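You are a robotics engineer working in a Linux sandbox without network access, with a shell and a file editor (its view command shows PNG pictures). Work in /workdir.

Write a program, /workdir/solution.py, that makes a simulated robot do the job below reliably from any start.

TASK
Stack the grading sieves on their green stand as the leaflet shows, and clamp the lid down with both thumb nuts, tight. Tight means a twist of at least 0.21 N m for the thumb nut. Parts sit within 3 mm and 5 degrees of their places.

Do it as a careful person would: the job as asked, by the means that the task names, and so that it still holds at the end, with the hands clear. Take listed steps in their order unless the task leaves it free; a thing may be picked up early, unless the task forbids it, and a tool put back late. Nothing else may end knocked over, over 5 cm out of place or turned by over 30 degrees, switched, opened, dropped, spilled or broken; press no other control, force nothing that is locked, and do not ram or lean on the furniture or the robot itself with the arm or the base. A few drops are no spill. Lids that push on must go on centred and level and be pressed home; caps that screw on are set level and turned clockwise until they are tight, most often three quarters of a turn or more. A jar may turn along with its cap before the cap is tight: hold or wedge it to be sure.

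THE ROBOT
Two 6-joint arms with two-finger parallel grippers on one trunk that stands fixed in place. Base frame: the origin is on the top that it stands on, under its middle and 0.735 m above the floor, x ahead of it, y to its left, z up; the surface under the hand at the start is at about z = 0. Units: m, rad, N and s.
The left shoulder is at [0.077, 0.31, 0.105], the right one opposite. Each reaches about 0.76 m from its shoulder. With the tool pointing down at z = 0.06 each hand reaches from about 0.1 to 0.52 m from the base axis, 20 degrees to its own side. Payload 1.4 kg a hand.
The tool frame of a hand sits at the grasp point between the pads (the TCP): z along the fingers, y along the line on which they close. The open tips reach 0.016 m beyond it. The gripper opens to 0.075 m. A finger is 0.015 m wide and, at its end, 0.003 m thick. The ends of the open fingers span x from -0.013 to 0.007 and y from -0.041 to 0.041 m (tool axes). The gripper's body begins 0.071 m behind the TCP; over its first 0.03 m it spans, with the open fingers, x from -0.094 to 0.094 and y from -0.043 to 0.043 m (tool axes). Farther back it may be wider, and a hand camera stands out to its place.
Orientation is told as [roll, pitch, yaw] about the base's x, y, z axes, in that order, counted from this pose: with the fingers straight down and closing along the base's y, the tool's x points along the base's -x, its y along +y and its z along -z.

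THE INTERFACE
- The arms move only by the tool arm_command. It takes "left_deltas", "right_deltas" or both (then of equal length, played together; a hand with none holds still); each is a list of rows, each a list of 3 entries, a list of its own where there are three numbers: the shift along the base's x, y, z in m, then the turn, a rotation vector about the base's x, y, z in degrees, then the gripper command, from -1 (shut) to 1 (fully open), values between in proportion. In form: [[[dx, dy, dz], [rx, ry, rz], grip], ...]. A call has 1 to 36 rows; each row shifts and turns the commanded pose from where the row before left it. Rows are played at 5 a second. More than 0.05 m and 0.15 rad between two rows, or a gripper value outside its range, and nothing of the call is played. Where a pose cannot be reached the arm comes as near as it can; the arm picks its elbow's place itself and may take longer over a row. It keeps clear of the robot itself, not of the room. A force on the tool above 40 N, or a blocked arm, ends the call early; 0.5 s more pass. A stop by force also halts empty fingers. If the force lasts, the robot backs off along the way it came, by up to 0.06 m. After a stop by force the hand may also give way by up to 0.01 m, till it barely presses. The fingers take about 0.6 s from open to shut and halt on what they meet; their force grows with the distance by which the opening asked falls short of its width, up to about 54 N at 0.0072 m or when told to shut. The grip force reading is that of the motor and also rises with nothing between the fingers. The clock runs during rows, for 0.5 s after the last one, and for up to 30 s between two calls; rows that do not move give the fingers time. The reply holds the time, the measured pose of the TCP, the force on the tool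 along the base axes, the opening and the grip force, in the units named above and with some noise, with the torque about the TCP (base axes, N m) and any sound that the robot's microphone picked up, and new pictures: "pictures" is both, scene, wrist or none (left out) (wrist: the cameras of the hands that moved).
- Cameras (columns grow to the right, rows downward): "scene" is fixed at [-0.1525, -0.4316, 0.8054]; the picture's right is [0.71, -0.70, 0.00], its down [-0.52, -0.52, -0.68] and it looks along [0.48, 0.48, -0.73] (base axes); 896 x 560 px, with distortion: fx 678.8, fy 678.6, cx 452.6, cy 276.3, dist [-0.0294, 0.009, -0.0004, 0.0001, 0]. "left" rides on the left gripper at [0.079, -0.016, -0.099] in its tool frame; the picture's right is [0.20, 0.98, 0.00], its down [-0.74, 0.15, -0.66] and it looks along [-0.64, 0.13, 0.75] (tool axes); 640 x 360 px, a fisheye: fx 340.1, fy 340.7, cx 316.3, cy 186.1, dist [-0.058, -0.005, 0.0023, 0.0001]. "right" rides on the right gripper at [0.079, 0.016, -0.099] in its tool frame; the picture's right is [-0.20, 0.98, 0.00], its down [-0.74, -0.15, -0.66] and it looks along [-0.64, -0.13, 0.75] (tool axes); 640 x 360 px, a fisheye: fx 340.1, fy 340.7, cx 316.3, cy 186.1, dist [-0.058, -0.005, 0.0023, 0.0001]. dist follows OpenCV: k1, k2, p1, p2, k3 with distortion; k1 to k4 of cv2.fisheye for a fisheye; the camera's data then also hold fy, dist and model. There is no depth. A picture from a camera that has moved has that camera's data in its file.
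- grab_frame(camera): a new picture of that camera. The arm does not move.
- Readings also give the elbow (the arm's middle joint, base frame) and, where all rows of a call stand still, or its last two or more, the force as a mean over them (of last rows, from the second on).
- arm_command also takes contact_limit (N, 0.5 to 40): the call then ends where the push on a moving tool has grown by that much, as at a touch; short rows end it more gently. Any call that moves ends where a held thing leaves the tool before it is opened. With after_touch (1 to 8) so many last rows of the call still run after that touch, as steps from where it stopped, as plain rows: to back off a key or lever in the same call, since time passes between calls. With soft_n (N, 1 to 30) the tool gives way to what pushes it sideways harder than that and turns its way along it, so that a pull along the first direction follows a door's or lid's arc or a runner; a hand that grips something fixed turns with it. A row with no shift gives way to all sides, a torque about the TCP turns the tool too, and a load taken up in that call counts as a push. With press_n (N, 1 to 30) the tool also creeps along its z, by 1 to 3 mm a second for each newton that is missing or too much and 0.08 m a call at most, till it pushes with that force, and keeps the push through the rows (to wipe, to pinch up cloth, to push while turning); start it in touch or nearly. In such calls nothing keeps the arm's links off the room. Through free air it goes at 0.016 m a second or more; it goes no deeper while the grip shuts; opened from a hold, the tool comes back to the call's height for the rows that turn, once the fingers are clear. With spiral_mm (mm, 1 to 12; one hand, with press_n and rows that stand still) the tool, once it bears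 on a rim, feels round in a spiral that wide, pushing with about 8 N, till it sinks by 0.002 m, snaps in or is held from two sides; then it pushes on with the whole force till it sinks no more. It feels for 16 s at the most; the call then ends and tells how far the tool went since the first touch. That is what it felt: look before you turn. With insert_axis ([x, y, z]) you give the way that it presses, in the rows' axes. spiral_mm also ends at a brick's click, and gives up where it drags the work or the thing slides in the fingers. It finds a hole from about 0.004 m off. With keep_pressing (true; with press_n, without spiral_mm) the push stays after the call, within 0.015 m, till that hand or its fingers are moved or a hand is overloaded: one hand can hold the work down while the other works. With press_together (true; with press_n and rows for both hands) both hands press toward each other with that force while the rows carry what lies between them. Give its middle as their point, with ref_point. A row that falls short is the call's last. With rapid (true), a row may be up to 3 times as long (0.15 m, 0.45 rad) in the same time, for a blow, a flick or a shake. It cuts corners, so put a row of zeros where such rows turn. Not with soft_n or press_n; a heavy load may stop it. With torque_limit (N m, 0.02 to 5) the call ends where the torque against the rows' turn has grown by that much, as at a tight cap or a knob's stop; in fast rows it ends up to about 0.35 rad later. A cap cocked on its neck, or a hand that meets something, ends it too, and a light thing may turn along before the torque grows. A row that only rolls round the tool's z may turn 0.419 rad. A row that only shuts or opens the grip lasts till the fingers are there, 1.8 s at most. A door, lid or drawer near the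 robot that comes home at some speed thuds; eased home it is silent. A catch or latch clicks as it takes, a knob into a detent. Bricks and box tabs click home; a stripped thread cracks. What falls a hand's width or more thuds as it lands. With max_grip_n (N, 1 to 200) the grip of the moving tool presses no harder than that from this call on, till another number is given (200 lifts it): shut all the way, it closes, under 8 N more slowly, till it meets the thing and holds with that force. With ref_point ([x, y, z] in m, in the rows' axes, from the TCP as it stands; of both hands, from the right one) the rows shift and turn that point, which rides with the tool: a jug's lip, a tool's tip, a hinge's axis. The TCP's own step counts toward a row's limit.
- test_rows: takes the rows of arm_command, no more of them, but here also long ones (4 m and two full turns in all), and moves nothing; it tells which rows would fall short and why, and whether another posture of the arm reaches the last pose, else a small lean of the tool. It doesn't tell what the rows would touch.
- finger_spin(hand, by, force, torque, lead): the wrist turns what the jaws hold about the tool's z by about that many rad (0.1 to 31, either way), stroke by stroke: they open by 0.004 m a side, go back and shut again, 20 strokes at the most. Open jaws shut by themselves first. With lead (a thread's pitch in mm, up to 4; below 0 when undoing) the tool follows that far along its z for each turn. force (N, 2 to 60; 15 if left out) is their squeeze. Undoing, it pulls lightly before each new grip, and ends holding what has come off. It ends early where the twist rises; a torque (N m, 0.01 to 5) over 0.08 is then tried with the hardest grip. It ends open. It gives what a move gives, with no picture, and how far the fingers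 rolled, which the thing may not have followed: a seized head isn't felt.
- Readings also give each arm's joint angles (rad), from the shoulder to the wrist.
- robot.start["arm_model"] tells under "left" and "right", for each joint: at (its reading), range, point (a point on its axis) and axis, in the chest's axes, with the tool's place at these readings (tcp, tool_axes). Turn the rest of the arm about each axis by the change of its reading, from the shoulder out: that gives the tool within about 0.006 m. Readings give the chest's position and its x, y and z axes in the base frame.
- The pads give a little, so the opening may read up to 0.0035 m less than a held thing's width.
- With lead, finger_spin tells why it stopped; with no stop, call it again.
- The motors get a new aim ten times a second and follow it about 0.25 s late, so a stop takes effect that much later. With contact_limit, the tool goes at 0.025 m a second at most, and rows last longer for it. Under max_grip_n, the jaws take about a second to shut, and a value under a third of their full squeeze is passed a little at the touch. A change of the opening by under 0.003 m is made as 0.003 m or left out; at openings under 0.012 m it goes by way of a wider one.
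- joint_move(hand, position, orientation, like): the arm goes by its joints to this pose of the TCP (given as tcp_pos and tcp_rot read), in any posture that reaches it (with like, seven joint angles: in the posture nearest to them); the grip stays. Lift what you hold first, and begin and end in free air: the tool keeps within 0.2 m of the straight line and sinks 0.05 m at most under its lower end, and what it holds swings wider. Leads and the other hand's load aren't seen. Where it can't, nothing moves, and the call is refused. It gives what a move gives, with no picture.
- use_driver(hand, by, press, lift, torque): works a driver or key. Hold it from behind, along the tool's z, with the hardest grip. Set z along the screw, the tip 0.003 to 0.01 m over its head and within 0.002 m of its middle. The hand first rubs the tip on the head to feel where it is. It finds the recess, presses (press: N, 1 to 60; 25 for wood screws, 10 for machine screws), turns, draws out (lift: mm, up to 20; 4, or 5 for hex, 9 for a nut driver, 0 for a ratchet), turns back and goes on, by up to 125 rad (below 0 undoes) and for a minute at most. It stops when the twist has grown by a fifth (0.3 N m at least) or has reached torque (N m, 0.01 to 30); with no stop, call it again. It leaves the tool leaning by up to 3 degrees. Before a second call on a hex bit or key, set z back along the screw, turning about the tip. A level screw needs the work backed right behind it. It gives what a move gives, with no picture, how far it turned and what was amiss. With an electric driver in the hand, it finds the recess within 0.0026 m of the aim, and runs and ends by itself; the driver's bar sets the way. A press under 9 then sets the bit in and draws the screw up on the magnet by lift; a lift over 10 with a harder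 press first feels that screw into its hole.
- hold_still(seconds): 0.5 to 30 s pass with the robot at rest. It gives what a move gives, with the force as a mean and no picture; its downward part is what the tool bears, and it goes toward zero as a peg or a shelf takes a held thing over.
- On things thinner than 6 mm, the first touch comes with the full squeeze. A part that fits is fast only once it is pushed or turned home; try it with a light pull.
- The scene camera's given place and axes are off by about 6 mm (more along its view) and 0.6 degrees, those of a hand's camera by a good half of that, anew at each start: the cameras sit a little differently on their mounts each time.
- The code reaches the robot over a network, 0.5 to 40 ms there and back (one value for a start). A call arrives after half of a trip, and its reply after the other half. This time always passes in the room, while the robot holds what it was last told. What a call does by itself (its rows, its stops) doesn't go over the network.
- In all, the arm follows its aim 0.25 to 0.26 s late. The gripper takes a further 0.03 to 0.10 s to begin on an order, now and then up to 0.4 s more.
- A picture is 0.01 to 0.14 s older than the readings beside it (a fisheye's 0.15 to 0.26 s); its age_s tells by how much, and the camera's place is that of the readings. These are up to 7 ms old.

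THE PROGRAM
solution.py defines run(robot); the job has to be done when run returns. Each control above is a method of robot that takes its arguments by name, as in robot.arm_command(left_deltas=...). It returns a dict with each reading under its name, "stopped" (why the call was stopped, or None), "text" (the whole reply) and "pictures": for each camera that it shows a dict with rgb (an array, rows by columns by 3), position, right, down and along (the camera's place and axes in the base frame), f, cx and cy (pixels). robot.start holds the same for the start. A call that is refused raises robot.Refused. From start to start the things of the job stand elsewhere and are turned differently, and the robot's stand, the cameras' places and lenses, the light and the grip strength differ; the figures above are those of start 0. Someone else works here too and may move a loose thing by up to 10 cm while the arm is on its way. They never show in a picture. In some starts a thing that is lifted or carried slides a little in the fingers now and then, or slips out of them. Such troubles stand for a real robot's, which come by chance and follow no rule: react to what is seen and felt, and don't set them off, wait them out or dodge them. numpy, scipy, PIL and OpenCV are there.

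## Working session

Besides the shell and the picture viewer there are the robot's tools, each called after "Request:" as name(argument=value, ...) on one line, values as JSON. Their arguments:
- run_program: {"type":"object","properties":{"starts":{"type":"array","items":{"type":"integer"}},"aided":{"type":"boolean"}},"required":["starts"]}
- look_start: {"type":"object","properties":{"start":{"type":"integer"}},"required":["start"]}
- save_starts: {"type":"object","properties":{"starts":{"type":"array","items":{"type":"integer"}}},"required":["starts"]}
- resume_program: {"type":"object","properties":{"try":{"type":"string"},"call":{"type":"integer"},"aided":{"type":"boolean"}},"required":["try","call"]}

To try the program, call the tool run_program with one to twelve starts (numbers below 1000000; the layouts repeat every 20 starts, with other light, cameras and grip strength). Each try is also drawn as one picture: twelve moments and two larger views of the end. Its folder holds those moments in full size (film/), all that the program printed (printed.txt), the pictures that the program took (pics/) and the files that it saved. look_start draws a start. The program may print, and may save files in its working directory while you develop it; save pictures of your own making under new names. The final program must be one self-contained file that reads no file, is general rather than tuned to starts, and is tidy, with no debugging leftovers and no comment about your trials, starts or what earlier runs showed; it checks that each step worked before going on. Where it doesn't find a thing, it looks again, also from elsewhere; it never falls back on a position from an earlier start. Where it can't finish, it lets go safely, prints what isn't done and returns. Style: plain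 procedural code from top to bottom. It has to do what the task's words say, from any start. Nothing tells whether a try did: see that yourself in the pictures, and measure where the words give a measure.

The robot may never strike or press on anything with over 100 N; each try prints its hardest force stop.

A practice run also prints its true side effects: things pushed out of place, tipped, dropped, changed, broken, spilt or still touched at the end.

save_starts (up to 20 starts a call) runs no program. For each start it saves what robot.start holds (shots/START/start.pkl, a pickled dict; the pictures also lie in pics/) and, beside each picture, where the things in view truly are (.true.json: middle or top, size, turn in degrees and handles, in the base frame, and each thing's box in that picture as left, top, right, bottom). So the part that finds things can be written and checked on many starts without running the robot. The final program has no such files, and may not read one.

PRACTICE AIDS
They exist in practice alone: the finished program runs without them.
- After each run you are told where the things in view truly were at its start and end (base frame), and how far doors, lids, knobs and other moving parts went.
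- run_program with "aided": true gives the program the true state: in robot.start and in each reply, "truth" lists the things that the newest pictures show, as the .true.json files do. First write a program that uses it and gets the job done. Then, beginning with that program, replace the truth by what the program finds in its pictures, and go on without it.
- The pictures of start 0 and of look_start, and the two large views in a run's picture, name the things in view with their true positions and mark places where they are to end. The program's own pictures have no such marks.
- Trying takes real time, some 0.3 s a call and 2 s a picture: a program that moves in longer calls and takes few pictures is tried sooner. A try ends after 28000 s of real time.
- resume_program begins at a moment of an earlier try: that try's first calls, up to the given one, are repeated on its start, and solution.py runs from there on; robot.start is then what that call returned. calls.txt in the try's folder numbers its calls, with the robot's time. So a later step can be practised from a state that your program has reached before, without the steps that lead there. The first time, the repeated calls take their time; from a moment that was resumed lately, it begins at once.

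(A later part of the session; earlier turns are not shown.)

```bash
cd /workdir/dev; cat p1_head.py p2_vision.py
```

```text
"""Stacks the herb grader (pan, fine, medium, coarse sieve, lid) and clamps it with both thumb nuts.

The motors' readings are some degrees and millimetres off the hands' true poses. Every wrist picture is therefore
fitted with a model of the work place, and what that reveals is used to correct the next moves.
Units are m, rad, N and s unless a name or text says degrees. A pose is a pair (position, rotation matrix).
"""
from itertools import groupby, product

import cv2
import numpy as np
from scipy.linalg import block_diag
from scipy.ndimage import gaussian_filter1d, maximum_filter, maximum_filter1d
from scipy.spatial.transform import Rotation

UP = np.array([0.0, 0.0, 1.0])
DOWN_POSE = np.diag([-1.0, 1.0, -1.0])
SIDE = {"left": 1.0, "right": -1.0}
Q_LOW = np.array([-2.58, -1.536, 0.45, -1.536, -1.536, -2.059])
Q_HIGH = np.array([2.58, 2.059, 3.054, 1.536, 1.536, 2.059])

# Sizes of the parts; heights are above the table.
BOARD_HALF, BOARD_TOP, STAND_AHEAD = (0.15, 0.3995), 0.009, 0.04
PLATE_HALF, PLATE_LOW, PLATE_TOP, PLATE_ROUND = (0.0612, 0.0888), 0.012, 0.0262, 0.002
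SEAT_INNER, SEAT_OUTER, SEAT_FLOOR, SEAT_TOP = 0.0474, 0.0539, 0.027, 0.033
ROD_OFFSET, ROD_RADIUS, THREAD_RADIUS, ROD_TOP = 0.0701, 0.0038, 0.0038, 0.1935
RIM_RADIUS, WALL_RADIUS, MOUTH_RADIUS, SIEVE_HEIGHT, SIEVE_PITCH = 0.0504, 0.049, 0.0471, 0.042, 0.034
SHOULDER, BAND_LOW, BAND_HIGH, BEAD_LOW, BEAD = 0.0077, 0.014, 0.0365, 0.0408, 0.0018
LID_DISC, BAR_LOW, BAR_TOP, KNOB_TOP, KNOB_ROUND = 0.0106, 0.0107, 0.0167, 0.0404, 0.002
DISC_RADIUS, BAR_HALF, HOLE_RADIUS, KNOB_RADIUS = 0.0503, (0.0828, 0.0106), 0.0049, 0.0127
NUT_RADIUS, NUT_HEIGHT, HUB_RADIUS, HUB_HEIGHT, BORE_RADIUS = 0.0144, 0.0177, 0.0081, 0.0067, 0.0039
LEAFLET_HALF, LEAFLET_TOP, LEAFLET_LEAN = 0.21, 0.265, 0.095
ORDER = ("pan", "fine", "medium", "coarse")
ROUND_PARTS = ORDER + ("round part",)
NUTS = ("first nut", "second nut")
FIRM_TWIST, FULL_TWIST = 0.34, 0.6  # N m; well above the 0.21 asked for, since the joints' friction blurs the reading
THREAD_START, PITCH, NUT_MIDDLE = 0.187, 0.00125, (HUB_HEIGHT + NUT_HEIGHT) / 2

state = {}
world = {}
chance = np.random.default_rng(0)


class Mishap(Exception):
    """Something that went wrong in a step."""


# ---------------------------------------------------------------- geometry and the arm

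def unit(v):
    return v / (np.linalg.norm(v, axis=-1, keepdims=True) + 1e-12)


def rot(v):
    return cv2.Rodrigues(np.asarray(v, float).reshape(3, 1))[0]


def rotvec(R):
    return Rotation.from_matrix(R).as_rotvec()


def rx(a):
    c, s = np.cos(a), np.sin(a)
    return np.array([[1, 0, 0], [0, c, -s], [0, s, c]])


def ry(a):
    c, s = np.cos(a), np.sin(a)
    return np.array([[c, 0, s], [0, 1, 0], [-s, 0, c]])


def rz(a):
    c, s = np.cos(a), np.sin(a)
    return np.array([[c, -s, 0], [s, c, 0], [0, 0, 1]])


def at_height(p, z):
    return np.array([p[0], p[1], z])


def compose(a, b):
    return a[0] + a[1] @ b[0], a[1] @ b[1]


def invert(a):
    return -a[1].T @ a[0], a[1].T


def shifted(pose, v):
    return pose[0] + v, pose[1]


def nudged(pose, x):
    """The pose shifted by x[:3] and turned about its own origin by x[3:6]."""
    return pose[0] + x[:3], rot(x[3:6]) @ pose[1]


def difference(a, b):
    """The nudge that takes pose b to pose a."""
    return np.r_[a[0] - b[0], rotvec(a[1] @ b[1].T)]


def tilt_of(R):
    """Degrees between a part's axis and the vertical."""
    return np.degrees(np.arccos(np.clip(R[2, 2], -1, 1)))


def yaw_of(R):
    return np.degrees(np.arctan2(R[1, 0], R[0, 0]))


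def turn_onto(a, b):
    """The shortest rotation from one direction to another."""
    return rot(unit(np.cross(a, b)) * np.arccos(np.clip(a @ b, -1, 1)))


def tool_rot(yaw, lean=0.0, roll=0.0):
    """Tool axes for degrees of yaw, of lean about the closing line (fingertips ahead) and of roll to the side."""
    return rz(np.radians(yaw)) @ ry(-np.radians(lean)) @ rx(np.radians(roll)) @ DOWN_POSE


def other_hand(hand):
    return "right" if hand == "left" else "left"


def arm_foot(hand):
    return np.array([0.06, 0.3 * SIDE[hand], 0.0])


def bearing(hand, p):
    """Degrees at which the point lies as seen from the arm's foot."""
    d = p[:2] - arm_foot(hand)[:2]
    return np.degrees(np.arctan2(d[1], d[0]))


def arm_chain(hand, q):
    """A point on each joint's axis, the axes, and the tool's pose."""
    R = rz(q[0])
    across = R[:, 1]
    shoulder = arm_foot(hand) + R @ [0.02, 0, 0.105]
    R = R @ ry(q[1])
    elbow = shoulder + R @ [0, 0, 0.264]
    R = R @ ry(q[2] - np.pi / 2)
    bend = elbow + R @ [0.245, 0, 0.06]
    R = R @ ry(q[3] - np.pi / 2)
    wrist = bend + R @ [0, 0, -0.074]
    R2 = R @ rx(q[4]) @ rz(q[5])
    points = np.array([arm_foot(hand), shoulder, elbow, bend, wrist, wrist])
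    axes = np.array([UP, across, across, across, R[:, 0], R2[:, 2]])
    return points, axes, (wrist + R2 @ [-0.044, 0, -0.1663], R2 @ DOWN_POSE)


def tool_pose(hand, q):
    return arm_chain(hand, q)[2]


def joints_for(hand, pose):
    """Joint angles for the pose; they may lie outside the joints' ranges."""
    p, R = pose
    wrist = p - R @ [0.044, 0, 0.1663] - arm_foot(hand)
    q0 = np.arctan2(wrist[1], wrist[0])
    M = rz(-q0) @ R @ DOWN_POSE
    pitch = np.arctan2(M[0, 2], M[2, 2])
    r = np.hypot(wrist[0], wrist[1]) + 0.074 * np.sin(pitch) - 0.02
    h = wrist[2] + 0.074 * np.cos(pitch) - 0.105
    upper, fore = 0.264, np.hypot(0.245, 0.06)
    c = (r * r + h * h - upper ** 2 - fore ** 2) / (2 * upper * fore)
    bend = np.arccos(np.clip(c, -1, 1))
    q1 = np.arctan2(r, h) - np.arctan2(fore * np.sin(bend), upper + fore * np.cos(bend))
    q2 = bend + np.arctan2(0.06, 0.245) - 2 * max(c - 1, 0)
    return np.array([q0, q1, q2, pitch + np.pi - q1 - q2, -np.arcsin(np.clip(M[1, 2], -1, 1)),
                     np.arctan2(M[1, 0], M[1, 1])])


def read_pose(hand):
    a = state["reading"][hand + "_tcp_rot"]
    return np.array(state["reading"][hand + "_tcp_pos"], float), rz(a[2]) @ ry(a[1]) @ rx(a[0]) @ DOWN_POSE


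def opening(hand):
    return max(state["reading"][hand + "_opening"], 0.0)


# ---------------------------------------------------------------- how far a hand is off its readings

def error_basis(hand, pose):
    """Joint angles, and how errors in the joints, the tool and the base would show at this read pose."""
    q = joints_for(hand, pose)
    points, axes, _ = arm_chain(hand, np.clip(q, Q_LOW, Q_HIGH))
    joints = np.vstack([np.cross(axes, pose[0] - points).T, axes.T])
    tool = np.kron(np.diag([0.004, 0.05]), pose[1])
    base = np.diag([0.008, 0.008, 0.003, 0.008, 0.008, 0.012])
    return q, joints, np.hstack([joints * 0.012, tool, base]), state["looks"]


def error_kernel(a, b):
    dq = a[0] - b[0]
    K = a[2] @ b[2].T + (a[1] * (0.012 ** 2 * np.exp(-0.5 * (dq / 0.7) ** 2))) @ b[1].T
    local = np.exp(-0.5 * (dq @ dq) / 0.4 ** 2) + 0.4 * np.exp(-abs(a[3] - b[3]) / 3.0)
    return K + np.diag([0.0012 ** 2] * 3 + [0.004 ** 2] * 3) * local


def note_error(hand, basis, L, y):
    """Adds what a picture told of the hand's error e, in the form y = L e + noise of size one."""
    seen = state["errors"][hand] = state["errors"][hand][-23:] + [(basis, L, y)]
    K = np.block([[La @ error_kernel(a, b) @ Lb.T for b, Lb, _ in seen] for a, La, _ in seen])
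    inverse = np.linalg.inv(K + np.eye(len(K)))
    state["solved"][hand] = inverse, inverse @ np.concatenate([s[2] for s in seen])
    state["offset"][hand] = compose(invert(true_pose(hand)), read_pose(hand))


def hand_error(hand, pose):
    """Mean and covariance of the nudge from this read pose to the true one (a Gaussian process)."""
    a = error_basis(hand, pose)
    if not state["errors"][hand]:
        return np.zeros(6), error_kernel(a, a)
    inverse, weights = state["solved"][hand]
    k = np.hstack([error_kernel(a, b) @ L.T for b, L, _ in state["errors"][hand]])
    return k @ weights, error_kernel(a, a) - k @ inverse @ k.T


def true_pose(hand):
    pose = read_pose(hand)
    return nudged(pose, hand_error(hand, pose)[0])


def as_read(hand, pose):
    """What the motors read when the tool truly has this pose."""
    guess = pose
    for _ in range(2):
        guess = nudged(pose, -hand_error(hand, guess)[0])
    return guess


# ---------------------------------------------------------------- cameras

def camera(picture):
    """Lens, given pose and the features of a picture: log red/blue, log green/red and log brightness."""
    logs = np.log(cv2.GaussianBlur(picture["rgb"].astype(np.float32), (0, 0), 0.8) + 12)
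    axes = np.array([picture["right"], picture["down"], picture["along"]], float).T
    return {"pose": (np.array(picture["position"], float), axes), "rgb": picture["rgb"],
            "f": np.array([picture["f"], picture.get("fy", picture["f"])]), "c": np.array([picture["cx"], picture["cy"]]),
            "dist": np.array(picture.get("dist", np.zeros(5)), float), "fisheye": picture.get("model") == "fisheye",
            "features": np.dstack([logs[..., 0] - logs[..., 2], logs[..., 1] - logs[..., 0], logs.mean(2)])}


def stretch(cam, t):
    k = cam["dist"]
    if cam["fisheye"]:
        return 1 + t * (k[0] + t * (k[1] + t * (k[2] + t * k[3])))
    return 1 + t * (k[0] + t * (k[1] + t * k[4]))


def project(cam, pose, P):
    X = (np.asarray(P, float) - pose[0]) @ pose[1]
    r = np.hypot(X[..., 0], X[..., 1]) + 1e-12
    a = np.arctan2(r, X[..., 2])
    a = a if cam["fisheye"] else np.tan(np.minimum(a, 1.3))
    return X[..., :2] * (a * stretch(cam, np.minimum(a * a, 2.0)) / r)[..., None] * cam["f"] + cam["c"]


def sample(image, pixels, outside=0):
    g = np.asarray(pixels, np.float32)
    flat = g if g.ndim == 3 else g[None]
    values = cv2.remap(image, flat[..., 0], flat[..., 1], cv2.INTER_LINEAR, borderValue=(outside,) * 3)
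    return values if g.ndim == 3 else values[0]


# ---------------------------------------------------------------- edge models
# An edge is an array with a row for each point: place (3), tangent (3), outward direction (3), the change of the
# features on going outward (3; zeros for any change), and the radius by which the edge is rounded (1).

LEAFLET_SLOPE = ry(np.arctan2(LEAFLET_LEAN, LEAFLET_TOP))
ANY, LIGHTER, DARKER = (0, 0, 0), (0, 0, 1), (0, 0, -1)
OFF_WOOD, OFF_GREEN, OFF_STEEL, OFF_BRASS = (-1, 0, 0), (0.3, -0.8, 0.1), (1, 0, 0), (-0.7, 0, 0.2)
OFF_BAND = {"fine": (0.7, -0.3, 0), "medium": (-0.6, 0, 0), "coarse": (-0.3, 0.6, 0)}


def edge(P, T, out, change, rounding=0.0):
    rows = np.empty((len(P), 13))
    rows[:, :3], rows[:, 3:6], rows[:, 6:9], rows[:, 9:12], rows[:, 12] = P, T, out, change, rounding
    return rows


def line_edge(a, b, n, out, change, rounding=0.0):
    a, b = np.asarray(a, float), np.asarray(b, float)
    return edge(a + (b - a) * ((np.arange(n) + 0.5) / n)[:, None], unit(b - a), out, change, rounding)


def ring_edge(pose, height, radius, n, change, arc=(0, np.pi), rounding=0.0, out=(1, 0)):
    """An arc, given by its middle and half its angle; out is the outward direction's radial and upward part."""
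    a = arc[0] + arc[1] * ((2 * np.arange(n) + 1) / n - 1)
    c, s, (x, y, z) = np.cos(a)[:, None], np.sin(a)[:, None], pose[1].T
    radial = c * x + s * y
    P = pose[0] + z * height + (radius - rounding * out[0]) * radial
    return edge(P, c * y - s * x, out[0] * radial + out[1] * z, change, rounding)


def in_sight(eye, pose, radius):
    """The arcs of a cylinder that face the eye and that face away from it."""
    d = pose[1].T @ (eye - pose[0])
    a, half = np.arctan2(d[1], d[0]), np.arccos(min(radius / (np.hypot(d[0], d[1]) + 1e-9), 0.9))
    return (a, half - 0.12), (a + np.pi, np.pi - half)


def flank_edges(eye, pose, low, high, radius, n, change):
    """Both sides of a cylinder's outline."""
    z = pose[1][:, 2]
    out = unit(np.cross(z, pose[0] - eye))
    return np.vstack([line_edge(pose[0] + z * low, pose[0] + z * high, n, s * out, change, radius) for s in (1, -1)])


def slab_edges(eye, pose, half, low, high, spacing, change, rounding=0.0):
    """The outline of a flat box as seen from above."""
    edges = []
    for k in range(4):
        out, along = (pose[1] @ rz(k * np.pi / 2)).T[:2]
        middle = pose[0] + out * (half[k % 2] - rounding)
        middle = middle + pose[1][:, 2] * (low + rounding if (eye - middle) @ out > 0 else high - rounding)
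        reach = along * (half[1 - k % 2] - 2 * rounding - 0.001)
        count = int(2 * half[1 - k % 2] / spacing + 0.37)
        edges.append(line_edge(middle - reach, middle + reach, count, out, change, rounding))
    return np.vstack(edges)


def finger_edges(gap):
    """The fingers' outlines in the tool's frame."""
    corners = np.array([[8.2, 1.7, 11], [8.2, 6.1, -13.8], [8.3, 21.1, -50], [-10.8, -1.0, 3.3], [-63.9, 2.4, -54.8]]) * 1e-3
    edges = []
    for s in (1, -1):
        P = (corners + [0, gap / 2, 0]) * [1, s, 1]
        edges += [line_edge(P[0], P[1], 12, [0, s, 0], LIGHTER), line_edge(P[1], P[2], 24, [0, s, 0], LIGHTER),
                  line_edge(P[3], P[4], 24, [0, -s, 0], LIGHTER)]
    return np.vstack(edges)


def finger_mask(cam, mount, gap):
    """The pixels that the gripper covers."""
    mask = np.zeros(cam["rgb"].shape[:2], np.uint8)
    tip = [[8, 0, 16], [8, 3, 16], [0, 0, 16], [8, 6, -14], [8, 0, -14], [-26, 0, -14], [-24, 5, -14]]
    root = [[8, 6, -14], [8, 0, -14], [-26, 0, -14], [8, 22, -50], [8, 23, -64], [8, 2, -64], [-70, 2, -60], [-70, 23, -64]]
    hulls = [(np.array(h) * 1e-3 + [0, gap / 2, 0]) * [1, s, 1] for h in (tip, root) for s in (1, -1)]
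    hulls.append(np.array([[0.008, y, z] for y in np.linspace(-0.05, 0.05, 5) for z in (-0.064, -0.085)]))
    for P in hulls:
        cv2.fillConvexPoly(mask, cv2.convexHull(np.round(project(cam, mount, P)).astype(np.int32)), 1)
    return np.maximum(cv2.dilate(mask, np.ones((7, 7))), lens_mask(cam))


def lens_mask(cam):
    """The dark corners of a fisheye picture."""
    v, u = np.indices(cam["rgb"].shape[:2])
    return (cam["fisheye"] & (np.hypot(u - cam["c"][0], v - cam["c"][1]) > 0.97 * cam["f"][0])).astype(np.uint8)


def hidden(eye, P, solids):
    """Which points lie behind one of the solids: (pose, a cylinder's radius or a box's half sizes, low, high)."""
    behind = np.zeros(len(P), bool)
    end = 1 - 0.002 / np.linalg.norm(P - eye, axis=1)
    for pose, size, low, high in solids:
        e, d = (eye - pose[0]) @ pose[1], (P - eye) @ pose[1] + 1e-12
        if np.isscalar(size):
            a, b = (d[:, :2] ** 2).sum(1), d[:, :2] @ e[:2]
            root = np.sqrt(np.maximum(b * b - a * (e[:2] @ e[:2] - size ** 2), 0))
            spans = [((-b - root) / a, (-b + root) / a)]
        else:
            spans = [((-size[i] - e[i]) / d[:, i], (size[i] - e[i]) / d[:, i]) for i in (0, 1)]
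        spans = np.sort(spans + [((low - e[2]) / d[:, 2], (high - e[2]) / d[:, 2])], axis=1)
        behind |= np.maximum(spans[:, 0].max(0), 0) < np.minimum(spans[:, 1].min(0), end)
    return behind


# ---------------------------------------------------------------- fitting models to a picture
< truncated lines 372-389 >
...3, 0, 1.3)) / 3
    slope = profile[:, 4:] - profile[:, :-4]
    steps, grid = steps[2:-2], grid[:, 2:-2]
    any_change = np.linalg.norm(slope * [1, 1, 0.7], axis=2)
    strength = np.where(change.any(1)[:, None], (slope * change[:, None]).sum(2), any_change)
    before, here, after = strength[:, :-2], strength[:, 1:-1], strength[:, 2:]
    found = (here > before) & (here >= after) & (here > 0.04) & (sample(mask, grid, 1)[:, 1:-1] == 0)
    exact = steps[1:-1] + np.where(found, 0.25 * (before - after) / np.minimum(before - 2 * here + after, -1e-9), 0)
    return steps[1:-1], found * np.minimum(here / 0.14, 1), exact


def coarse_search(steps, peaks, J, offset, cov, precision, reach):
    """The step of the parameters that puts most model points on edges, by random search that narrows down."""
    step, rows = np.zeros(J.shape[1]), np.arange(len(J))
    for blur in np.geomspace(max(reach / 6, 1.5), 1.2, 6):
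        near = gaussian_filter1d(maximum_filter1d(peaks, int(2 * blur) | 1, axis=1), 1.4 * blur, axis=1)
        near[:, [0, -1]] = 0
        X = chance.multivariate_normal(step, cov, 1200)
        X[0] = step
        index = np.clip(np.round((X @ J.T - steps[0]) * 2).astype(int), 0, len(steps) - 1)
        score = near[rows, index].sum(1) - (((X + offset) @ precision) * (X + offset)).sum(1)
        top = X[np.argsort(-score)[:40]]
        step, cov = top[:12].mean(0), 1.3 * np.cov(top.T).reshape(cov.shape)
    return step


def fit_edges(cam, model, mean, cov, mask, start=None, spread=None):
    """Finds x for which model(x) = (camera pose, {name: edge}, solids) lies on the picture's edges.

    mean and cov tell what is known beforehand; the search begins at start and covers spread.
    Returns x, its covariance, the picture's own evidence (normal equations about x), and for each name the
    number of points in view and the share of them that lie on an edge.
    """
    x, precision = np.array(mean if start is None else start, float), np.linalg.inv(cov)
    spread = cov if spread is None else spread
    size = np.array(mask.shape[::-1])
    mask = cv2.copyMakeBorder(mask[3:-3, 3:-3], 3, 3, 3, 3, cv2.BORDER_CONSTANT, value=1)

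    def pixels_at(x):
        pose, edges, _ = model(x)
        return project(cam, pose, edge_places(pose[0], np.vstack(list(edges.values()))))

    for share in (1.0, 0.1, 0.0, 0.0):
        pose, edges, solids = model(x)
        rows = np.vstack(list(edges.values()))
        names = np.concatenate([[name] * len(e) for name, e in edges.items()])
        P = edge_places(pose[0], rows)
        u = project(cam, pose, P)
        normals = unit(project(cam, pose, P + 1e-4 * rows[:, 3:6]) - u)[:, ::-1] * [1, -1]
        normals *= np.sign(((project(cam, pose, P + 1e-4 * rows[:, 6:9]) - u) * normals).sum(1))[:, None]
        J = np.stack([((pixels_at(x + 1e-6 * e) - u) * normals).sum(1) / 1e-6 for e in np.eye(len(x))], 1)
        keep = (u > 2).all(1) & (u < size - 3).all(1) & ((P - pose[0]) @ pose[1][:, 2] > 0) & (np.abs(J).max(1) < 3e4)
        keep &= ~hidden(pose[0], P, solids) & thinned(u)
        if share == 0:
            keep &= sample(mask, u, 1) == 0
        if keep.sum() < 8:
            return {"x": x, "cov": cov, "A": 0 * cov, "b": 0 * x, "quality": 0.0, "seen": {name: (0, 0.0) for name in edges}}
        u, normals, J, rows, names = u[keep], normals[keep], J[keep], rows[keep], names[keep]
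        reach = int(np.clip(3 * np.percentile(np.sqrt(share * ((J @ spread) * J).sum(1)), 90), 5, 70))
        steps, peaks, exact = edge_peaks(cam, mask, u, normals, rows[:, 9:12], reach)
        step = coarse_search(steps, peaks, J, x - mean, share * spread, precision, reach) if reach > 5 else 0 * x
        for width in (2.5, 2, 1.5, 1.2, 1, 1):
            misses = exact - (J @ step)[:, None]
            nearest = np.arange(len(u)), (peaks * np.exp(-0.5 * (misses / (1.3 * width)) ** 2)).argmax(1)
            miss = misses[nearest]
            weight = 0.7 * peaks[nearest] / (1 + (miss / width) ** 2) ** 2
            A, b = (J * weight[:, None]).T @ J, (J * weight[:, None]).T @ miss
            last = np.linalg.solve(A + precision, b - precision @ (x + step - mean))
            step = step + last
        x = x + step
    hit = (peaks[nearest] > 0) & (np.abs(miss) < 1.5)
    counts = {name: int((names == name).sum()) for name in edges}
    seen = {name: (count, float(hit[names == name].sum() / max(count, 1))) for name, count in counts.items()}
    quality = float((peaks[nearest] * np.exp(-0.5 * miss ** 2)).mean())
    return {"x": x, "cov": np.linalg.inv(A + precision), "A": A, "b": b - A @ last, "quality": quality, "seen": seen}


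def agreement(fit, names):
    """The number of these edges' points that were confirmed, and their share of those in view."""
    hits = sum(fit["seen"][name][0] * fit["seen"][name][1] for name in names)
    return hits, hits / max(sum(fit["seen"][name][0] for name in names), 1)


def best_fit(names, *arguments, start, spread):
    """Fits as fit_edges does, and searches again more widely while the named edges agree badly."""
    fits = []
    for scale in (1, 0.4, 3, 6):
        fits.append(fit_edges(*arguments, start=start, spread=spread * scale))
        if agreement(fits[-1], names)[1] > 0.75:
            break
    return max(fits, key=lambda fit: agreement(fit, names)[0])


def find_mount(hand, cam):
    """The camera's pose in the tool's frame, from where it sees the open fingers."""
    s = SIDE[hand]
    along, right = unit(np.array([-0.6428, s * 0.1334, 0.7543])), np.array([s * 0.2032, 0.9791, 0])
    right = unit(right - along * (right @ along))
    drawn = np.array([0.079, -s * 0.0165, -0.0987]), np.array([right, np.cross(along, right), along]).T
    edges, cov = {"fingers": finger_edges(opening(hand))}, np.diag([0.0035 ** 2] * 3 + [0.004 ** 2] * 3)
    fit = fit_edges(cam, lambda x: (nudged(drawn, x), edges, []), np.zeros(6), cov, lens_mask(cam))
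    return nudged(drawn, fit["x"])


# ---------------------------------------------------------------- models of the things
# A thing's pose has its origin in the middle of its foot; world["things"] holds those that are not in a hand.

def all_poses():
    return {**{name: world[name] for name in ("board", "stand", "leaflet") if name in world}, **world["things"]}


def all_solids(but=None):
    return [solid for name, pose in all_poses().items() if name != but for solid in solids_of(name, pose)]


def rod_foot(k, stand=None):
    stand = stand or world["stand"]
    return stand[0] + stand[1][:, 1] * ROD_OFFSET * k


def board_edges(eye, pose):
    return slab_edges(eye, pose, BOARD_HALF, 0, BOARD_TOP, 0.01, OFF_WOOD)


def leaflet_edges(_, pose):
    corners = [pose[0] + pose[1] @ [LEAFLET_LEAN * up, LEAFLET_HALF * side, LEAFLET_TOP * up]
               for up, side in ((0, 1), (0, -1), (1, -1), (1, 1))]
    return np.vstack([line_edge(a, b, 30, unit(a + b - corners[0] - corners[2]), DARKER)
                      for a, b in zip(corners, corners[1:] + corners[:1])])


def stand_edges(eye, pose):
    edges = {"plate": slab_edges(eye, pose, PLATE_HALF, PLATE_LOW, PLATE_TOP, 0.005, OFF_GREEN, PLATE_ROUND)}
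    near, far = in_sight(eye, pose, SEAT_OUTER)
    edges["seat"] = np.vstack([ring_edge(pose, SEAT_TOP, SEAT_OUTER, 20, DARKER, near),
                               ring_edge(pose, SEAT_TOP, SEAT_INNER, 20, LIGHTER, (far[0], 1.1))])
    rods = [(rod_foot(k, pose), pose[1]) for k in (1, -1)]
    edges["rods"] = np.vstack([flank_edges(eye, rod, 0.04, 0.165, ROD_RADIUS, 20, ANY) for rod in rods])
    edges["tips"] = np.vstack([flank_edges(eye, rod, 0.165, ROD_TOP - 0.002, THREAD_RADIUS, 12, ANY) for rod in rods])
    return edges


def sieve_edges(eye, name, pose):
    near, far = in_sight(eye, pose, RIM_RADIUS)
    band = OFF_BAND.get(name, ANY)
    edges = [flank_edges(eye, pose, BAND_LOW, BAND_HIGH, RIM_RADIUS, 6, band)]
    if name in OFF_BAND:
        edges += [ring_edge(pose, z, RIM_RADIUS, 24, band, near, out=(0, s)) for z, s in ((BAND_LOW, -1), (BAND_HIGH, 1))]
    if name not in world["stack"][1:]:
        edges.append(ring_edge(pose, SHOULDER, RIM_RADIUS, 12 if name in OFF_BAND else 24, ANY, near))
    if name not in world["stack"][:-1]:
        edges += [ring_edge(pose, SIEVE_HEIGHT - BEAD, RIM_RADIUS, 44, ANY, far, BEAD),
                  ring_edge(pose, BEAD_LOW, RIM_RADIUS, 20, OFF_STEEL, near),
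                  ring_edge(pose, SIEVE_HEIGHT - BEAD, MOUTH_RADIUS, 20, ANY, near, BEAD, (-1, 0))]
    return np.vstack(edges)


def lid_edges(eye, pose):
    holes = [ring_edge(shifted(pose, pose[1][:, 0] * ROD_OFFSET * k), BAR_TOP, HOLE_RADIUS, 14, ANY) for k in (1, -1)]
    discs = [ring_edge(pose, LID_DISC, DISC_RADIUS, 30, ANY, (k * np.pi / 2, 1.2)) for k in (1, -1)]
    bar = slab_edges(eye, pose, BAR_HALF, BAR_TOP, BAR_TOP, 0.003, ANY)
    facing = ((eye - bar[:, :3]) * bar[:, 6:9]).sum(1) > 0
    beyond = np.abs((bar[:, :3] - pose[0]) @ pose[1][:, 0]) > RIM_RADIUS
    under = bar[beyond] - np.r_[pose[1][:, 2] * (BAR_TOP - BAR_LOW), np.zeros(10)]
    far = in_sight(eye, pose, KNOB_RADIUS)[1]
    return np.vstack(holes + discs + [bar[facing | beyond], under[facing[beyond]],
                                      ring_edge(pose, KNOB_TOP - KNOB_ROUND, KNOB_RADIUS, 12, LIGHTER, far, KNOB_ROUND),
                                      flank_edges(eye, pose, KNOB_TOP - 0.014, KNOB_TOP - 0.002, KNOB_RADIUS, 4, LIGHTER)])


def drum_edges(eye, pose, low, high, radius, n, change):
    """The outline of a cylinder: the arc of its lower end, that of its upper end, and its flanks."""
    arcs = in_sight(eye, pose, radius)
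    level = pose[1][:, 2] @ (eye - pose[0])
    return [ring_edge(pose, low, radius, n, change, arcs[int(level < low)], out=(1, -1)),
            ring_edge(pose, high, radius, n, change, arcs[int(level > high)], out=(1, 1)),
            flank_edges(eye, pose, low, high, radius, n // 6, change)]


def face_in_sight(eye, nut):
    """The height of that end of a nut which the eye sees."""
    return NUT_HEIGHT * (nut[1][:, 2] @ (eye - nut[0]) > NUT_HEIGHT / 2)


def nut_edges(eye, pose):
    face, near = face_in_sight(eye, pose), in_sight(eye, pose, NUT_RADIUS)[0]
    hub = ring_edge(pose, 0, HUB_RADIUS, 14, OFF_BRASS, near, out=(1, -1)) if face else ring_edge(pose, 0, HUB_RADIUS, 20, ANY)
    bore = ring_edge(pose, face, BORE_RADIUS, 10, ANY)
    brim = ring_edge(pose, max(face, HUB_HEIGHT), NUT_RADIUS, 14, ANY, near)
    return np.vstack(drum_edges(eye, pose, HUB_HEIGHT, NUT_HEIGHT, NUT_RADIUS, 24, OFF_BRASS) + [hub, bore, brim])


def edges_of(eye, name, pose):
    if name == "stand":
        return stand_edges(eye, pose)
    if name in ROUND_PARTS:
        return {name: sieve_edges(eye, name, pose)}
    return {name: {"board": board_edges, "leaflet": leaflet_edges, "lid": lid_edges}.get(name, nut_edges)(eye, pose)}


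def solids_of(name, pose):
    """Cylinders and boxes that a thing fills."""
    if name == "leaflet":
        return [(compose(pose, (np.array([0.003, 0, 0]), LEAFLET_SLOPE)), (0.001, LEAFLET_HALF - 0.002), 0, LEAFLET_TOP)]
    if name == "board":
        return [(pose, np.subtract(BOARD_HALF, 0.001), 0, BOARD_TOP - 0.001)]
    if name == "stand":
        return [(pose, np.subtract(PLATE_HALF, 0.002), PLATE_LOW, PLATE_TOP - 0.002)]
    if name in ROUND_PARTS:
        return [(pose, RIM_RADIUS - 0.003, SHOULDER, SIEVE_HEIGHT - 0.004)]
    if name == "lid":
        return [(pose, RIM_RADIUS - 0.001, 0.008, LID_DISC - 0.001),
                (pose, np.subtract(BAR_HALF, 0.0005), BAR_LOW + 0.0005, BAR_TOP - 0.0005),
                (pose, KNOB_RADIUS - 0.001, BAR_TOP + 0.004, KNOB_TOP - 0.001)]
    return [(pose, NUT_RADIUS - 0.0006, HUB_HEIGHT + 0.0004, NUT_HEIGHT - 0.0004),
            (pose, HUB_RADIUS - 0.0006, 0.0004, HUB_HEIGHT)]


def nudged_thing(name, pose, x):
    """A thing's pose shifted by x[:3], and turned by x[3:] about its own axes at the height at which it is gripped."""
    pivot = (SIEVE_HEIGHT if name in ORDER else KNOB_TOP - 0.01 if name == "lid" else 0.012) * UP
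    turn = rot(x[3:])
    return compose(shifted(pose, x[:3]), (pivot - turn @ pivot, turn))


def look(hand, free=None, picture=None):
    """Takes a wrist picture and learns the hand's true pose from it.

    free gives things, lying or held, whose poses are found too: {name: six spreads of shift and turn}.
    Returns the fit; its "poses" are those things' poses. The caller decides whether to believe them.
    """
    cam = camera(picture or still_picture(hand))
    free, mount, read, held = free or {}, state["mount"][hand], read_pose(hand), state["held"][hand]
    state["looks"] += 1
    error, error_cov = hand_error(hand, read)
    loose = np.ravel(list(free.values()))
    fixed = [name for name in ["board", "stand"] + world["stack"] if name not in free]

    def poses_at(x):
        tool = nudged(read, x)
        poses = all_poses()
        if held:
            poses[held[0]] = compose(tool, held[1])
        if len(x) > 6:
            nudges = np.zeros(len(loose))
            nudges[loose > 0] = x[6:]
            poses.update({name: nudged_thing(name, poses[name], nudge) for name, nudge in zip(free, nudges.reshape(-1, 6))})
        return compose(tool, mount), poses

    def model(x):
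        eye, poses = poses_at(x)
        drawn = fixed + [name for name in free if len(x) > 6 or name in ["board", "stand"] + world["stack"]]
        return (eye, {part: rows for name in drawn for part, rows in edges_of(eye[0], name, poses[name]).items()},
                [solid for name, pose in poses.items() for solid in solids_of(name, pose)])

    marks = ["board", "plate", "seat", "rods"] + world["stack"]
    mask = finger_mask(cam, mount, opening(hand))
    fit = best_fit(marks, cam, model, error, error_cov, mask, start=error, spread=2 * error_cov)
    extra = np.diag(loose[loose > 0] ** 2)
    if free:
        rest = np.zeros(len(extra))
        start, near = (fit["x"], fit["cov"]) if agreement(fit, marks)[1] > 0.5 else (error, error_cov)
        fit = best_fit(free, cam, model, np.r_[error, rest], block_diag(error_cov, extra), mask,
                       start=np.r_[start, rest], spread=block_diag(near, extra))
    fit["eye"], fit["poses"] = poses_at(fit["x"])
    fit.update(cam=cam, mask=mask, tool=nudged(read, fit["x"]), model=model)
    fit["located"] = any(hits > 20 and share > 0.55 for hits, share in (agreement(fit, marks), agreement(fit, fit["seen"])))
    if fit["located"]:
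        A, b, extra = fit["A"], fit["b"], np.linalg.inv(extra)
        gain = A[:6, 6:] @ np.linalg.inv(A[6:, 6:] + extra)
        values, vectors = np.linalg.eigh(A[:6, :6] - gain @ A[6:, :6])
        roots = np.sqrt(np.maximum(values, 1e-3))
        L = (vectors * roots).T
        pull = b[:6] - gain @ (b[6:] - extra @ fit["x"][6:])
        note_error(hand, error_basis(hand, read), L, L @ fit["x"][:6] + vectors.T @ pull / roots)
    return fit
```

```bash
cd /workdir/dev; cat p3_motion.py
```

```text
# ---------------------------------------------------------------- clearance

def hand_balls(hand, gap, held):
    """Balls (x, y, z, radius in the tool's frame) that fill the gripper, its camera and what it holds."""
    finger = np.array([[4, 2, 12, 3], [2, 3, 4, 5], [-6, 2, 2, 4], [2, 4, -8, 6], [-14, 3, -9, 5], [0, 7, -22, 8],
                       [-13, 6, -22, 8], [-27, 4, -22, 7], [-2, 11, -38, 10], [-20, 10, -38, 10], [-40, 7, -38, 9],
                       [-4, 13, -55, 12], [-29, 13, -55, 12], [-54, 12, -54, 13], [-74, 12, -63, 14],
                       [-85, 12, -74, 13]]) * 1e-3
    finger = finger + [0, gap / 2, 0, 0]
    side = -SIDE[hand]
    body = [[x, y, -76, 13] for x in (-82, -56, -30, -4) for y in (-32, -11, 11, 32)]
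    body += [[-44, 0, z, 32] for z in (-105, -135, -166)] + [[-80, 0, -105, 20]]
    body += [[86, 17 * side, -107, 20], [62, 13 * side, -112, 10], [42, 10 * side, -116, 10],
             [22, 7 * side, -120, 10], [2, 4 * side, -124, 10]]
    balls = [finger, finger * [1, -1, 1, 1], np.array(body) * 1e-3]
    if held:
        own = thing_balls(held[0])
        balls.append(np.c_[held[1][0] + own[:, :3] @ held[1][1].T, own[:, 3]])
    return np.vstack(balls)


def thing_balls(name):
    a = np.linspace(0, 2 * np.pi, 20, endpoint=False)
    ring = np.c_[np.cos(a), np.sin(a), 0 * a, 0 * a]
    if name in ORDER:
        return np.vstack([ring * (RIM_RADIUS - 0.008) + [0, 0, z, 0.008] for z in (0.008, 0.021, 0.034)])
    if name == "lid":
        bar = [[x * k, 0, 0.014, 0.011] for x in (0.058, 0.073) for k in (1, -1)]
        return np.vstack([ring * (RIM_RADIUS - 0.006) + [0, 0, 0.006, 0.006], bar, [[0, 0, 0.029, 0.014]]])
    return ring[::2] * 0.008 + [0, 0, 0.01, 0.008]


def arm_balls(hand, q):
    points, axes, _ = arm_chain(hand, q)
    forearm = np.linspace(points[2] + 0.03 * UP, points[3], 6)
    upper = np.linspace(points[1], points[2], 6)
    motor = points[4] + np.outer([0.01, 0.05], axes[4])
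    return np.c_[np.vstack([forearm, upper, motor]), [0.045] * 12 + [0.038] * 2]


def body_gap(hand, q):
    """The room between the wrist and the first joint's axis, and between the gripper and its own arm."""
    points, _, pose = arm_chain(hand, q)
    outward = (points[4] - points[0]) @ rz(q[0])[:, 0] - 0.07
    if q[2] < 1.9:
        return outward
    column, upper = points[0] + np.outer([0.03, 0.11], UP), np.linspace(points[1], points[2], 9)[1:6]
    body = np.c_[np.vstack([column, upper]), [0.08, 0.064] + [0.036] * 5]
    own = placed(state["gripper"][hand], pose)
    apart = (np.linalg.norm(own[:, None, :3] - body[:, :3], axis=2) - body[:, 3]).min(1)
    foot = box_gap(own[:, :3], (points[0], np.eye(3)), (0.046, 0.11), 0.06)
    return min(outward, (np.minimum(apart, foot) - own[:, 3]).min())


def arm_room(hand, pose):
    """The arm's room at a read pose, in rad or the like: to its joints' ends, its full stretch and its own body."""
    q = joints_for(hand, pose)
    room = min((q - Q_LOW).min(), (Q_HIGH - q).min(), 0.55 * (q[2] - 0.24) ** 2 - 0.03)
    return room if room < 0 else min(room, 0.06 + 9 * body_gap(hand, q))


def cylinder_gap(P, centre, radius, top):
    side, above = np.hypot(P[:, 0] - centre[0], P[:, 1] - centre[1]) - radius, P[:, 2] - top
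    return np.hypot(np.maximum(side, 0), np.maximum(above, 0)) + np.minimum(np.maximum(side, above), 0)


def box_gap(P, pose, half, top):
    local = (P - pose[0]) @ pose[1]
    d = np.c_[np.abs(local[:, :2]) - half, local[:, 2] - top]
    return np.linalg.norm(np.maximum(d, 0), axis=1) + np.minimum(d.max(1), 0)


def leaflet_gap(P):
    block = compose(world["leaflet"], (LEAFLET_SLOPE[:, 0] * 0.1, LEAFLET_SLOPE))
    return box_gap(P, block, (0.1, LEAFLET_HALF), np.hypot(LEAFLET_LEAN, LEAFLET_TOP))


def gaps(balls, skip=()):
    """How far each ball is from the nearest thing in the room, leaving out those named."""
    P = balls[:, :3]
    found = [P[:, 2], np.hypot(P[:, 0], P[:, 1]) - 0.07, leaflet_gap(P), box_gap(P, world["board"], BOARD_HALF, BOARD_TOP),
             box_gap(P, world["stand"], PLATE_HALF, SEAT_TOP)]
    found += [cylinder_gap(P, rod_foot(k), ROD_RADIUS, ROD_TOP) for k in (1, -1) if k not in skip]
    for name, pose in world["things"].items():
        if name in skip:
            continue
        if name in ORDER:
            found.append(cylinder_gap(P, pose[0], RIM_RADIUS, pose[0][2] + SIEVE_HEIGHT))
        elif name == "lid":
            found += [cylinder_gap(P, pose[0], RIM_RADIUS, pose[0][2] + LID_DISC), box_gap(P, pose, BAR_HALF, BAR_TOP),
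                      cylinder_gap(P, pose[0], KNOB_RADIUS, pose[0][2] + KNOB_TOP)]
        else:
            found.append(np.linalg.norm(P - pose[0] - pose[1][:, 2] * 0.011, axis=1) - 0.016)
    return np.min(found, 0) - balls[:, 3]


def placed(balls, pose):
    return np.c_[pose[0] + balls[:, :3] @ pose[1].T, balls[:, 3]]


def clearance(hand, poses, gap, held=None):
    """For each true pose of the tool, how far the arm and its load stay from everything, also from things not yet found."""
    own = hand_balls(hand, gap, held)
    balls = np.array([np.vstack([placed(own, pose), arm_balls(hand, joints_for(hand, pose))]) for pose in poses])
    room = gaps(balls.reshape(-1, 4)).reshape(len(poses), -1).min(1)
    room = np.minimum(room, (balls[:, :len(own), 2] - own[:, 3]).min(1) - 0.04)
    other = other_hand(hand)
    rest = np.vstack([placed(hand_balls(other, 0.075, state["held"][other])[10::4], read_pose(other)),
                      arm_balls(other, joints_for(other, read_pose(other)))])
    apart = np.linalg.norm(balls[:, ::3, None, :3] - rest[:, :3], axis=3) - balls[:, ::3, None, 3] - rest[:, 3]
    return np.minimum(room, apart.min((1, 2)) - 0.02)


# ---------------------------------------------------------------- moving

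def call(name, **arguments):
    try:
        reply = getattr(state["robot"], name)(**arguments)
    except state["robot"].Refused as refusal:
        raise Mishap(f"the robot refused {name}: {refusal}") from None
    state["reading"].update({key: value for key, value in reply.items() if key.startswith(("left_", "right_"))})
    return reply


def come_to_rest(hand):
    for _ in range(6):
        before = read_pose(hand)
        call("hold_still", seconds=0.5)
        moved = difference(read_pose(hand), before)
        if np.linalg.norm(moved[:3]) < 0.0006 and np.linalg.norm(moved[3:]) < 0.003:
            return


def still_picture(hand):
    """A wrist picture that fits the readings, although it is older than they are."""
    come_to_rest(hand)
    return call("grab_frame", camera=hand)["pictures"][hand]


def play(hand, steps, rest=0, rapid=False):
    """Sends rows, then so many still rows. A step is a read pose to go to, or a gap for the fingers."""
    rows = []
    for step in list(steps) + [None] * rest:
        pose = step if isinstance(step, tuple) else state["aim"][hand]
        if np.isscalar(step):
            state["grip"][hand] = float(np.clip(step / 0.0375 - 1, -1, 1))
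        move = difference(pose, state["aim"][hand])
        parts = int(max(np.linalg.norm(move[:3]) / 0.045, np.linalg.norm(move[3:]) / (0.42 if rapid else 0.14))) + 1
        rows += [[(move[:3] / parts).tolist(), np.degrees(move[3:] / parts).tolist(), state["grip"][hand]]] * parts
        state["aim"][hand] = pose
    for i in range(0, len(rows), 36):
        reply = call("arm_command", **{hand + "_deltas": rows[i:i + 36]}, rapid=rapid)
        if reply["stopped"] or "out of reach" in reply["text"]:
            miss, state["aim"][hand] = difference(state["aim"][hand], read_pose(hand)), read_pose(hand)
            if reply["stopped"] or i + 36 < len(rows) or np.linalg.norm(miss[:3]) > 0.02:
                raise Mishap(f"the {hand} arm did not get there ({reply['stopped'] or 'out of reach'})")


def eased(n):
    """So many shares of a way, closer together at its ends."""
    t = np.arange(1, n + 1) / n
    return t - 0.4 * np.sin(2 * np.pi * t) / (2 * np.pi)


def straight(a, b, step=0.012, turn=0.07):
    d = difference(b, a)
    n = int(max(np.linalg.norm(d[:3]) / step, np.linalg.norm(d[3:]) / turn)) + 1
    return [nudged(a, d * (i + 1) / n) for i in range(n)]


def slide(hand, pose, step=0.012):
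    """Moves in a straight line to a true pose."""
    play(hand, straight(state["aim"][hand], as_read(hand, pose), step))


def settle(hand, pose, within=0.0008, tries=8):
    """Corrects what friction leaves of the way to a true pose. Returns the distance that remains."""
    goal = as_read(hand, pose)
    for i in range(tries + 1):
        miss = difference(goal, read_pose(hand))
        if i == tries or (np.linalg.norm(miss[:3]) < within and np.linalg.norm(miss[3:]) < 8 * within):
            return np.linalg.norm(miss[:3])
        aim = nudged(state["aim"][hand], 0.8 * miss)
        lead = difference(aim, goal)
        lead *= min(1, 0.012 / (np.linalg.norm(lead[:3]) + 1e-9), 0.05 / (np.linalg.norm(lead[3:]) + 1e-9))
        play(hand, [nudged(goal, lead)], rest=1)


def joint_path(hand, corners, step=0.03, turn=0.11):
    """Read poses along straight lines in joint space, slower at the corners."""
    poses = []
    for a, b in zip(corners, corners[1:]):
        fine = [tool_pose(hand, a + (b - a) * t) for t in np.linspace(0, 1, 5)]
        moves = np.array([difference(p, q) for p, q in zip(fine, fine[1:])])
        shift, angle = np.linalg.norm(moves.reshape(-1, 2, 3), axis=2).max(0)
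        n = int(4.8 * max(shift / step, angle / turn)) + 1
        poses += [tool_pose(hand, a + (b - a) * s) for s in eased(n)]
    return poses


def find_route(hand, start, goal, gap):
    """Corners of a way in joint space that keeps clear of everything, or None."""
    held = state["held"][hand]
    ends = [tool_pose(hand, q) for q in (start, goal)]
    errors = [hand_error(hand, pose)[0] for pose in ends]
    error = np.mean([np.r_[e[:3], pose[1].T @ e[3:]] for e, pose in zip(errors, ends)], 0)

    def room(qs):
        poses = [tool_pose(hand, q) for q in qs]
        found = clearance(hand, [(p + error[:3], R @ rot(error[3:])) for p, R in poses], gap, held)
        return poses, np.minimum(found, [body_gap(hand, q) + 0.016 for q in qs])

    end_room = room([start, goal])[1]

    def passable(a, b):
        n = int(np.abs((b - a) * [1, 1, 1, 0.6, 0.5, 0.4]).sum() / 0.04) + 2
        poses, found = room([a + (b - a) * t for t in np.linspace(0, 1, n)])
        near_ends = [[r - 0.003 + 0.15 * np.linalg.norm(p - end[0]) for p, _ in poses] for r, end in zip(end_room, ends)]
        return (found >= np.minimum(np.min(near_ends, 0), 0.022)).all()

    if passable(start, goal):
        return [start, goal]
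    reached = [[[start]], [[goal]]]
    for i in range(500):
        mine, theirs = reached[i % 2], reached[1 - i % 2]
        way = mine[0] if i < 60 or chance.random() < 0.4 else mine[chance.integers(len(mine))]
        q = way[-1] + (theirs[0][0] - way[-1]) * chance.random() * chance.choice([0, 0.5, 1])
        q += chance.normal(size=6) * [0.1, 0.1, 0.1, 0.15, 0.08, 0.15]
        q += np.array([0, -0.45, 0, 0.1, 0, 0]) * chance.random()
        q[2] -= 0.4 * chance.random()
        q = np.clip(q, Q_LOW + 0.03, Q_HIGH - 0.03)
        if room([q])[1][0] < 0.022 or not passable(way[-1], q):
            continue
        mine.append(way + [q])
        for other in [theirs[0]] + sorted(theirs[1:], key=lambda w: np.abs(w[-1] - q).sum())[:2]:
            if passable(q, other[-1]):
                route = mine[-1] + other[::-1]
                return route[::-1] if i % 2 else route
    return None


def travel(hand, pose, gap=None):
    """Goes round all obstacles to a true pose."""
    start = np.clip(joints_for(hand, state["aim"][hand]), Q_LOW, Q_HIGH)
    goal = np.clip(joints_for(hand, as_read(hand, pose)), Q_LOW + 0.005, Q_HIGH - 0.005)
    route = arm_room(hand, as_read(hand, pose)) > -0.05 and find_route(hand, start, goal, max(opening(hand), gap or 0))
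    if not route:
        raise Mishap(f"the {hand} arm has no free way to {np.round(pose[0], 3)}")
    play(hand, [gap] * (gap is not None) + joint_path(hand, route))


def parking_joints(hand):
    return np.array([0.9 * SIDE[hand], -0.45, 1.75, 1.3, 0, 0])


def park(hand):
    """Takes an arm out of the other's way."""
    if np.abs(joints_for(hand, state["aim"][hand]) - parking_joints(hand)).max() > 0.2:
        travel(hand, tool_pose(hand, parking_joints(hand)))


def rise(hand):
    """Lifts the hand straight up over all things and parks it, for which nothing needs to be known."""
    p, R = state["aim"][hand]
    across = rz(np.radians(bearing(hand, p)))[:, 1]
    heights = np.linspace(p[2], max(p[2], 0.26), 7)
    play(hand, [(at_height(p, z), rot(-across * 4.4 * max(z - max(p[2], 0.13), 0)) @ R) for z in heights])
    play(hand, joint_path(hand, [joints_for(hand, state["aim"][hand]), parking_joints(hand)]))


def begin(robot):
    state.update(robot=robot, reading=dict(robot.start), looks=0, errors={hand: [] for hand in SIDE}, solved={},
                 held={hand: None for hand in SIDE}, grip={hand: 1.0 for hand in SIDE}, mount={},
                 offset={hand: (np.zeros(3), np.eye(3)) for hand in SIDE}, hints={}, trust={}, sweeps={}, mishaps=0)
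    state["aim"] = {hand: read_pose(hand) for hand in SIDE}
    state["gripper"] = {hand: hand_balls(hand, 0.075, None) for hand in SIDE}
    world.clear()
    world.update(things={}, stack=[], rods={})
```

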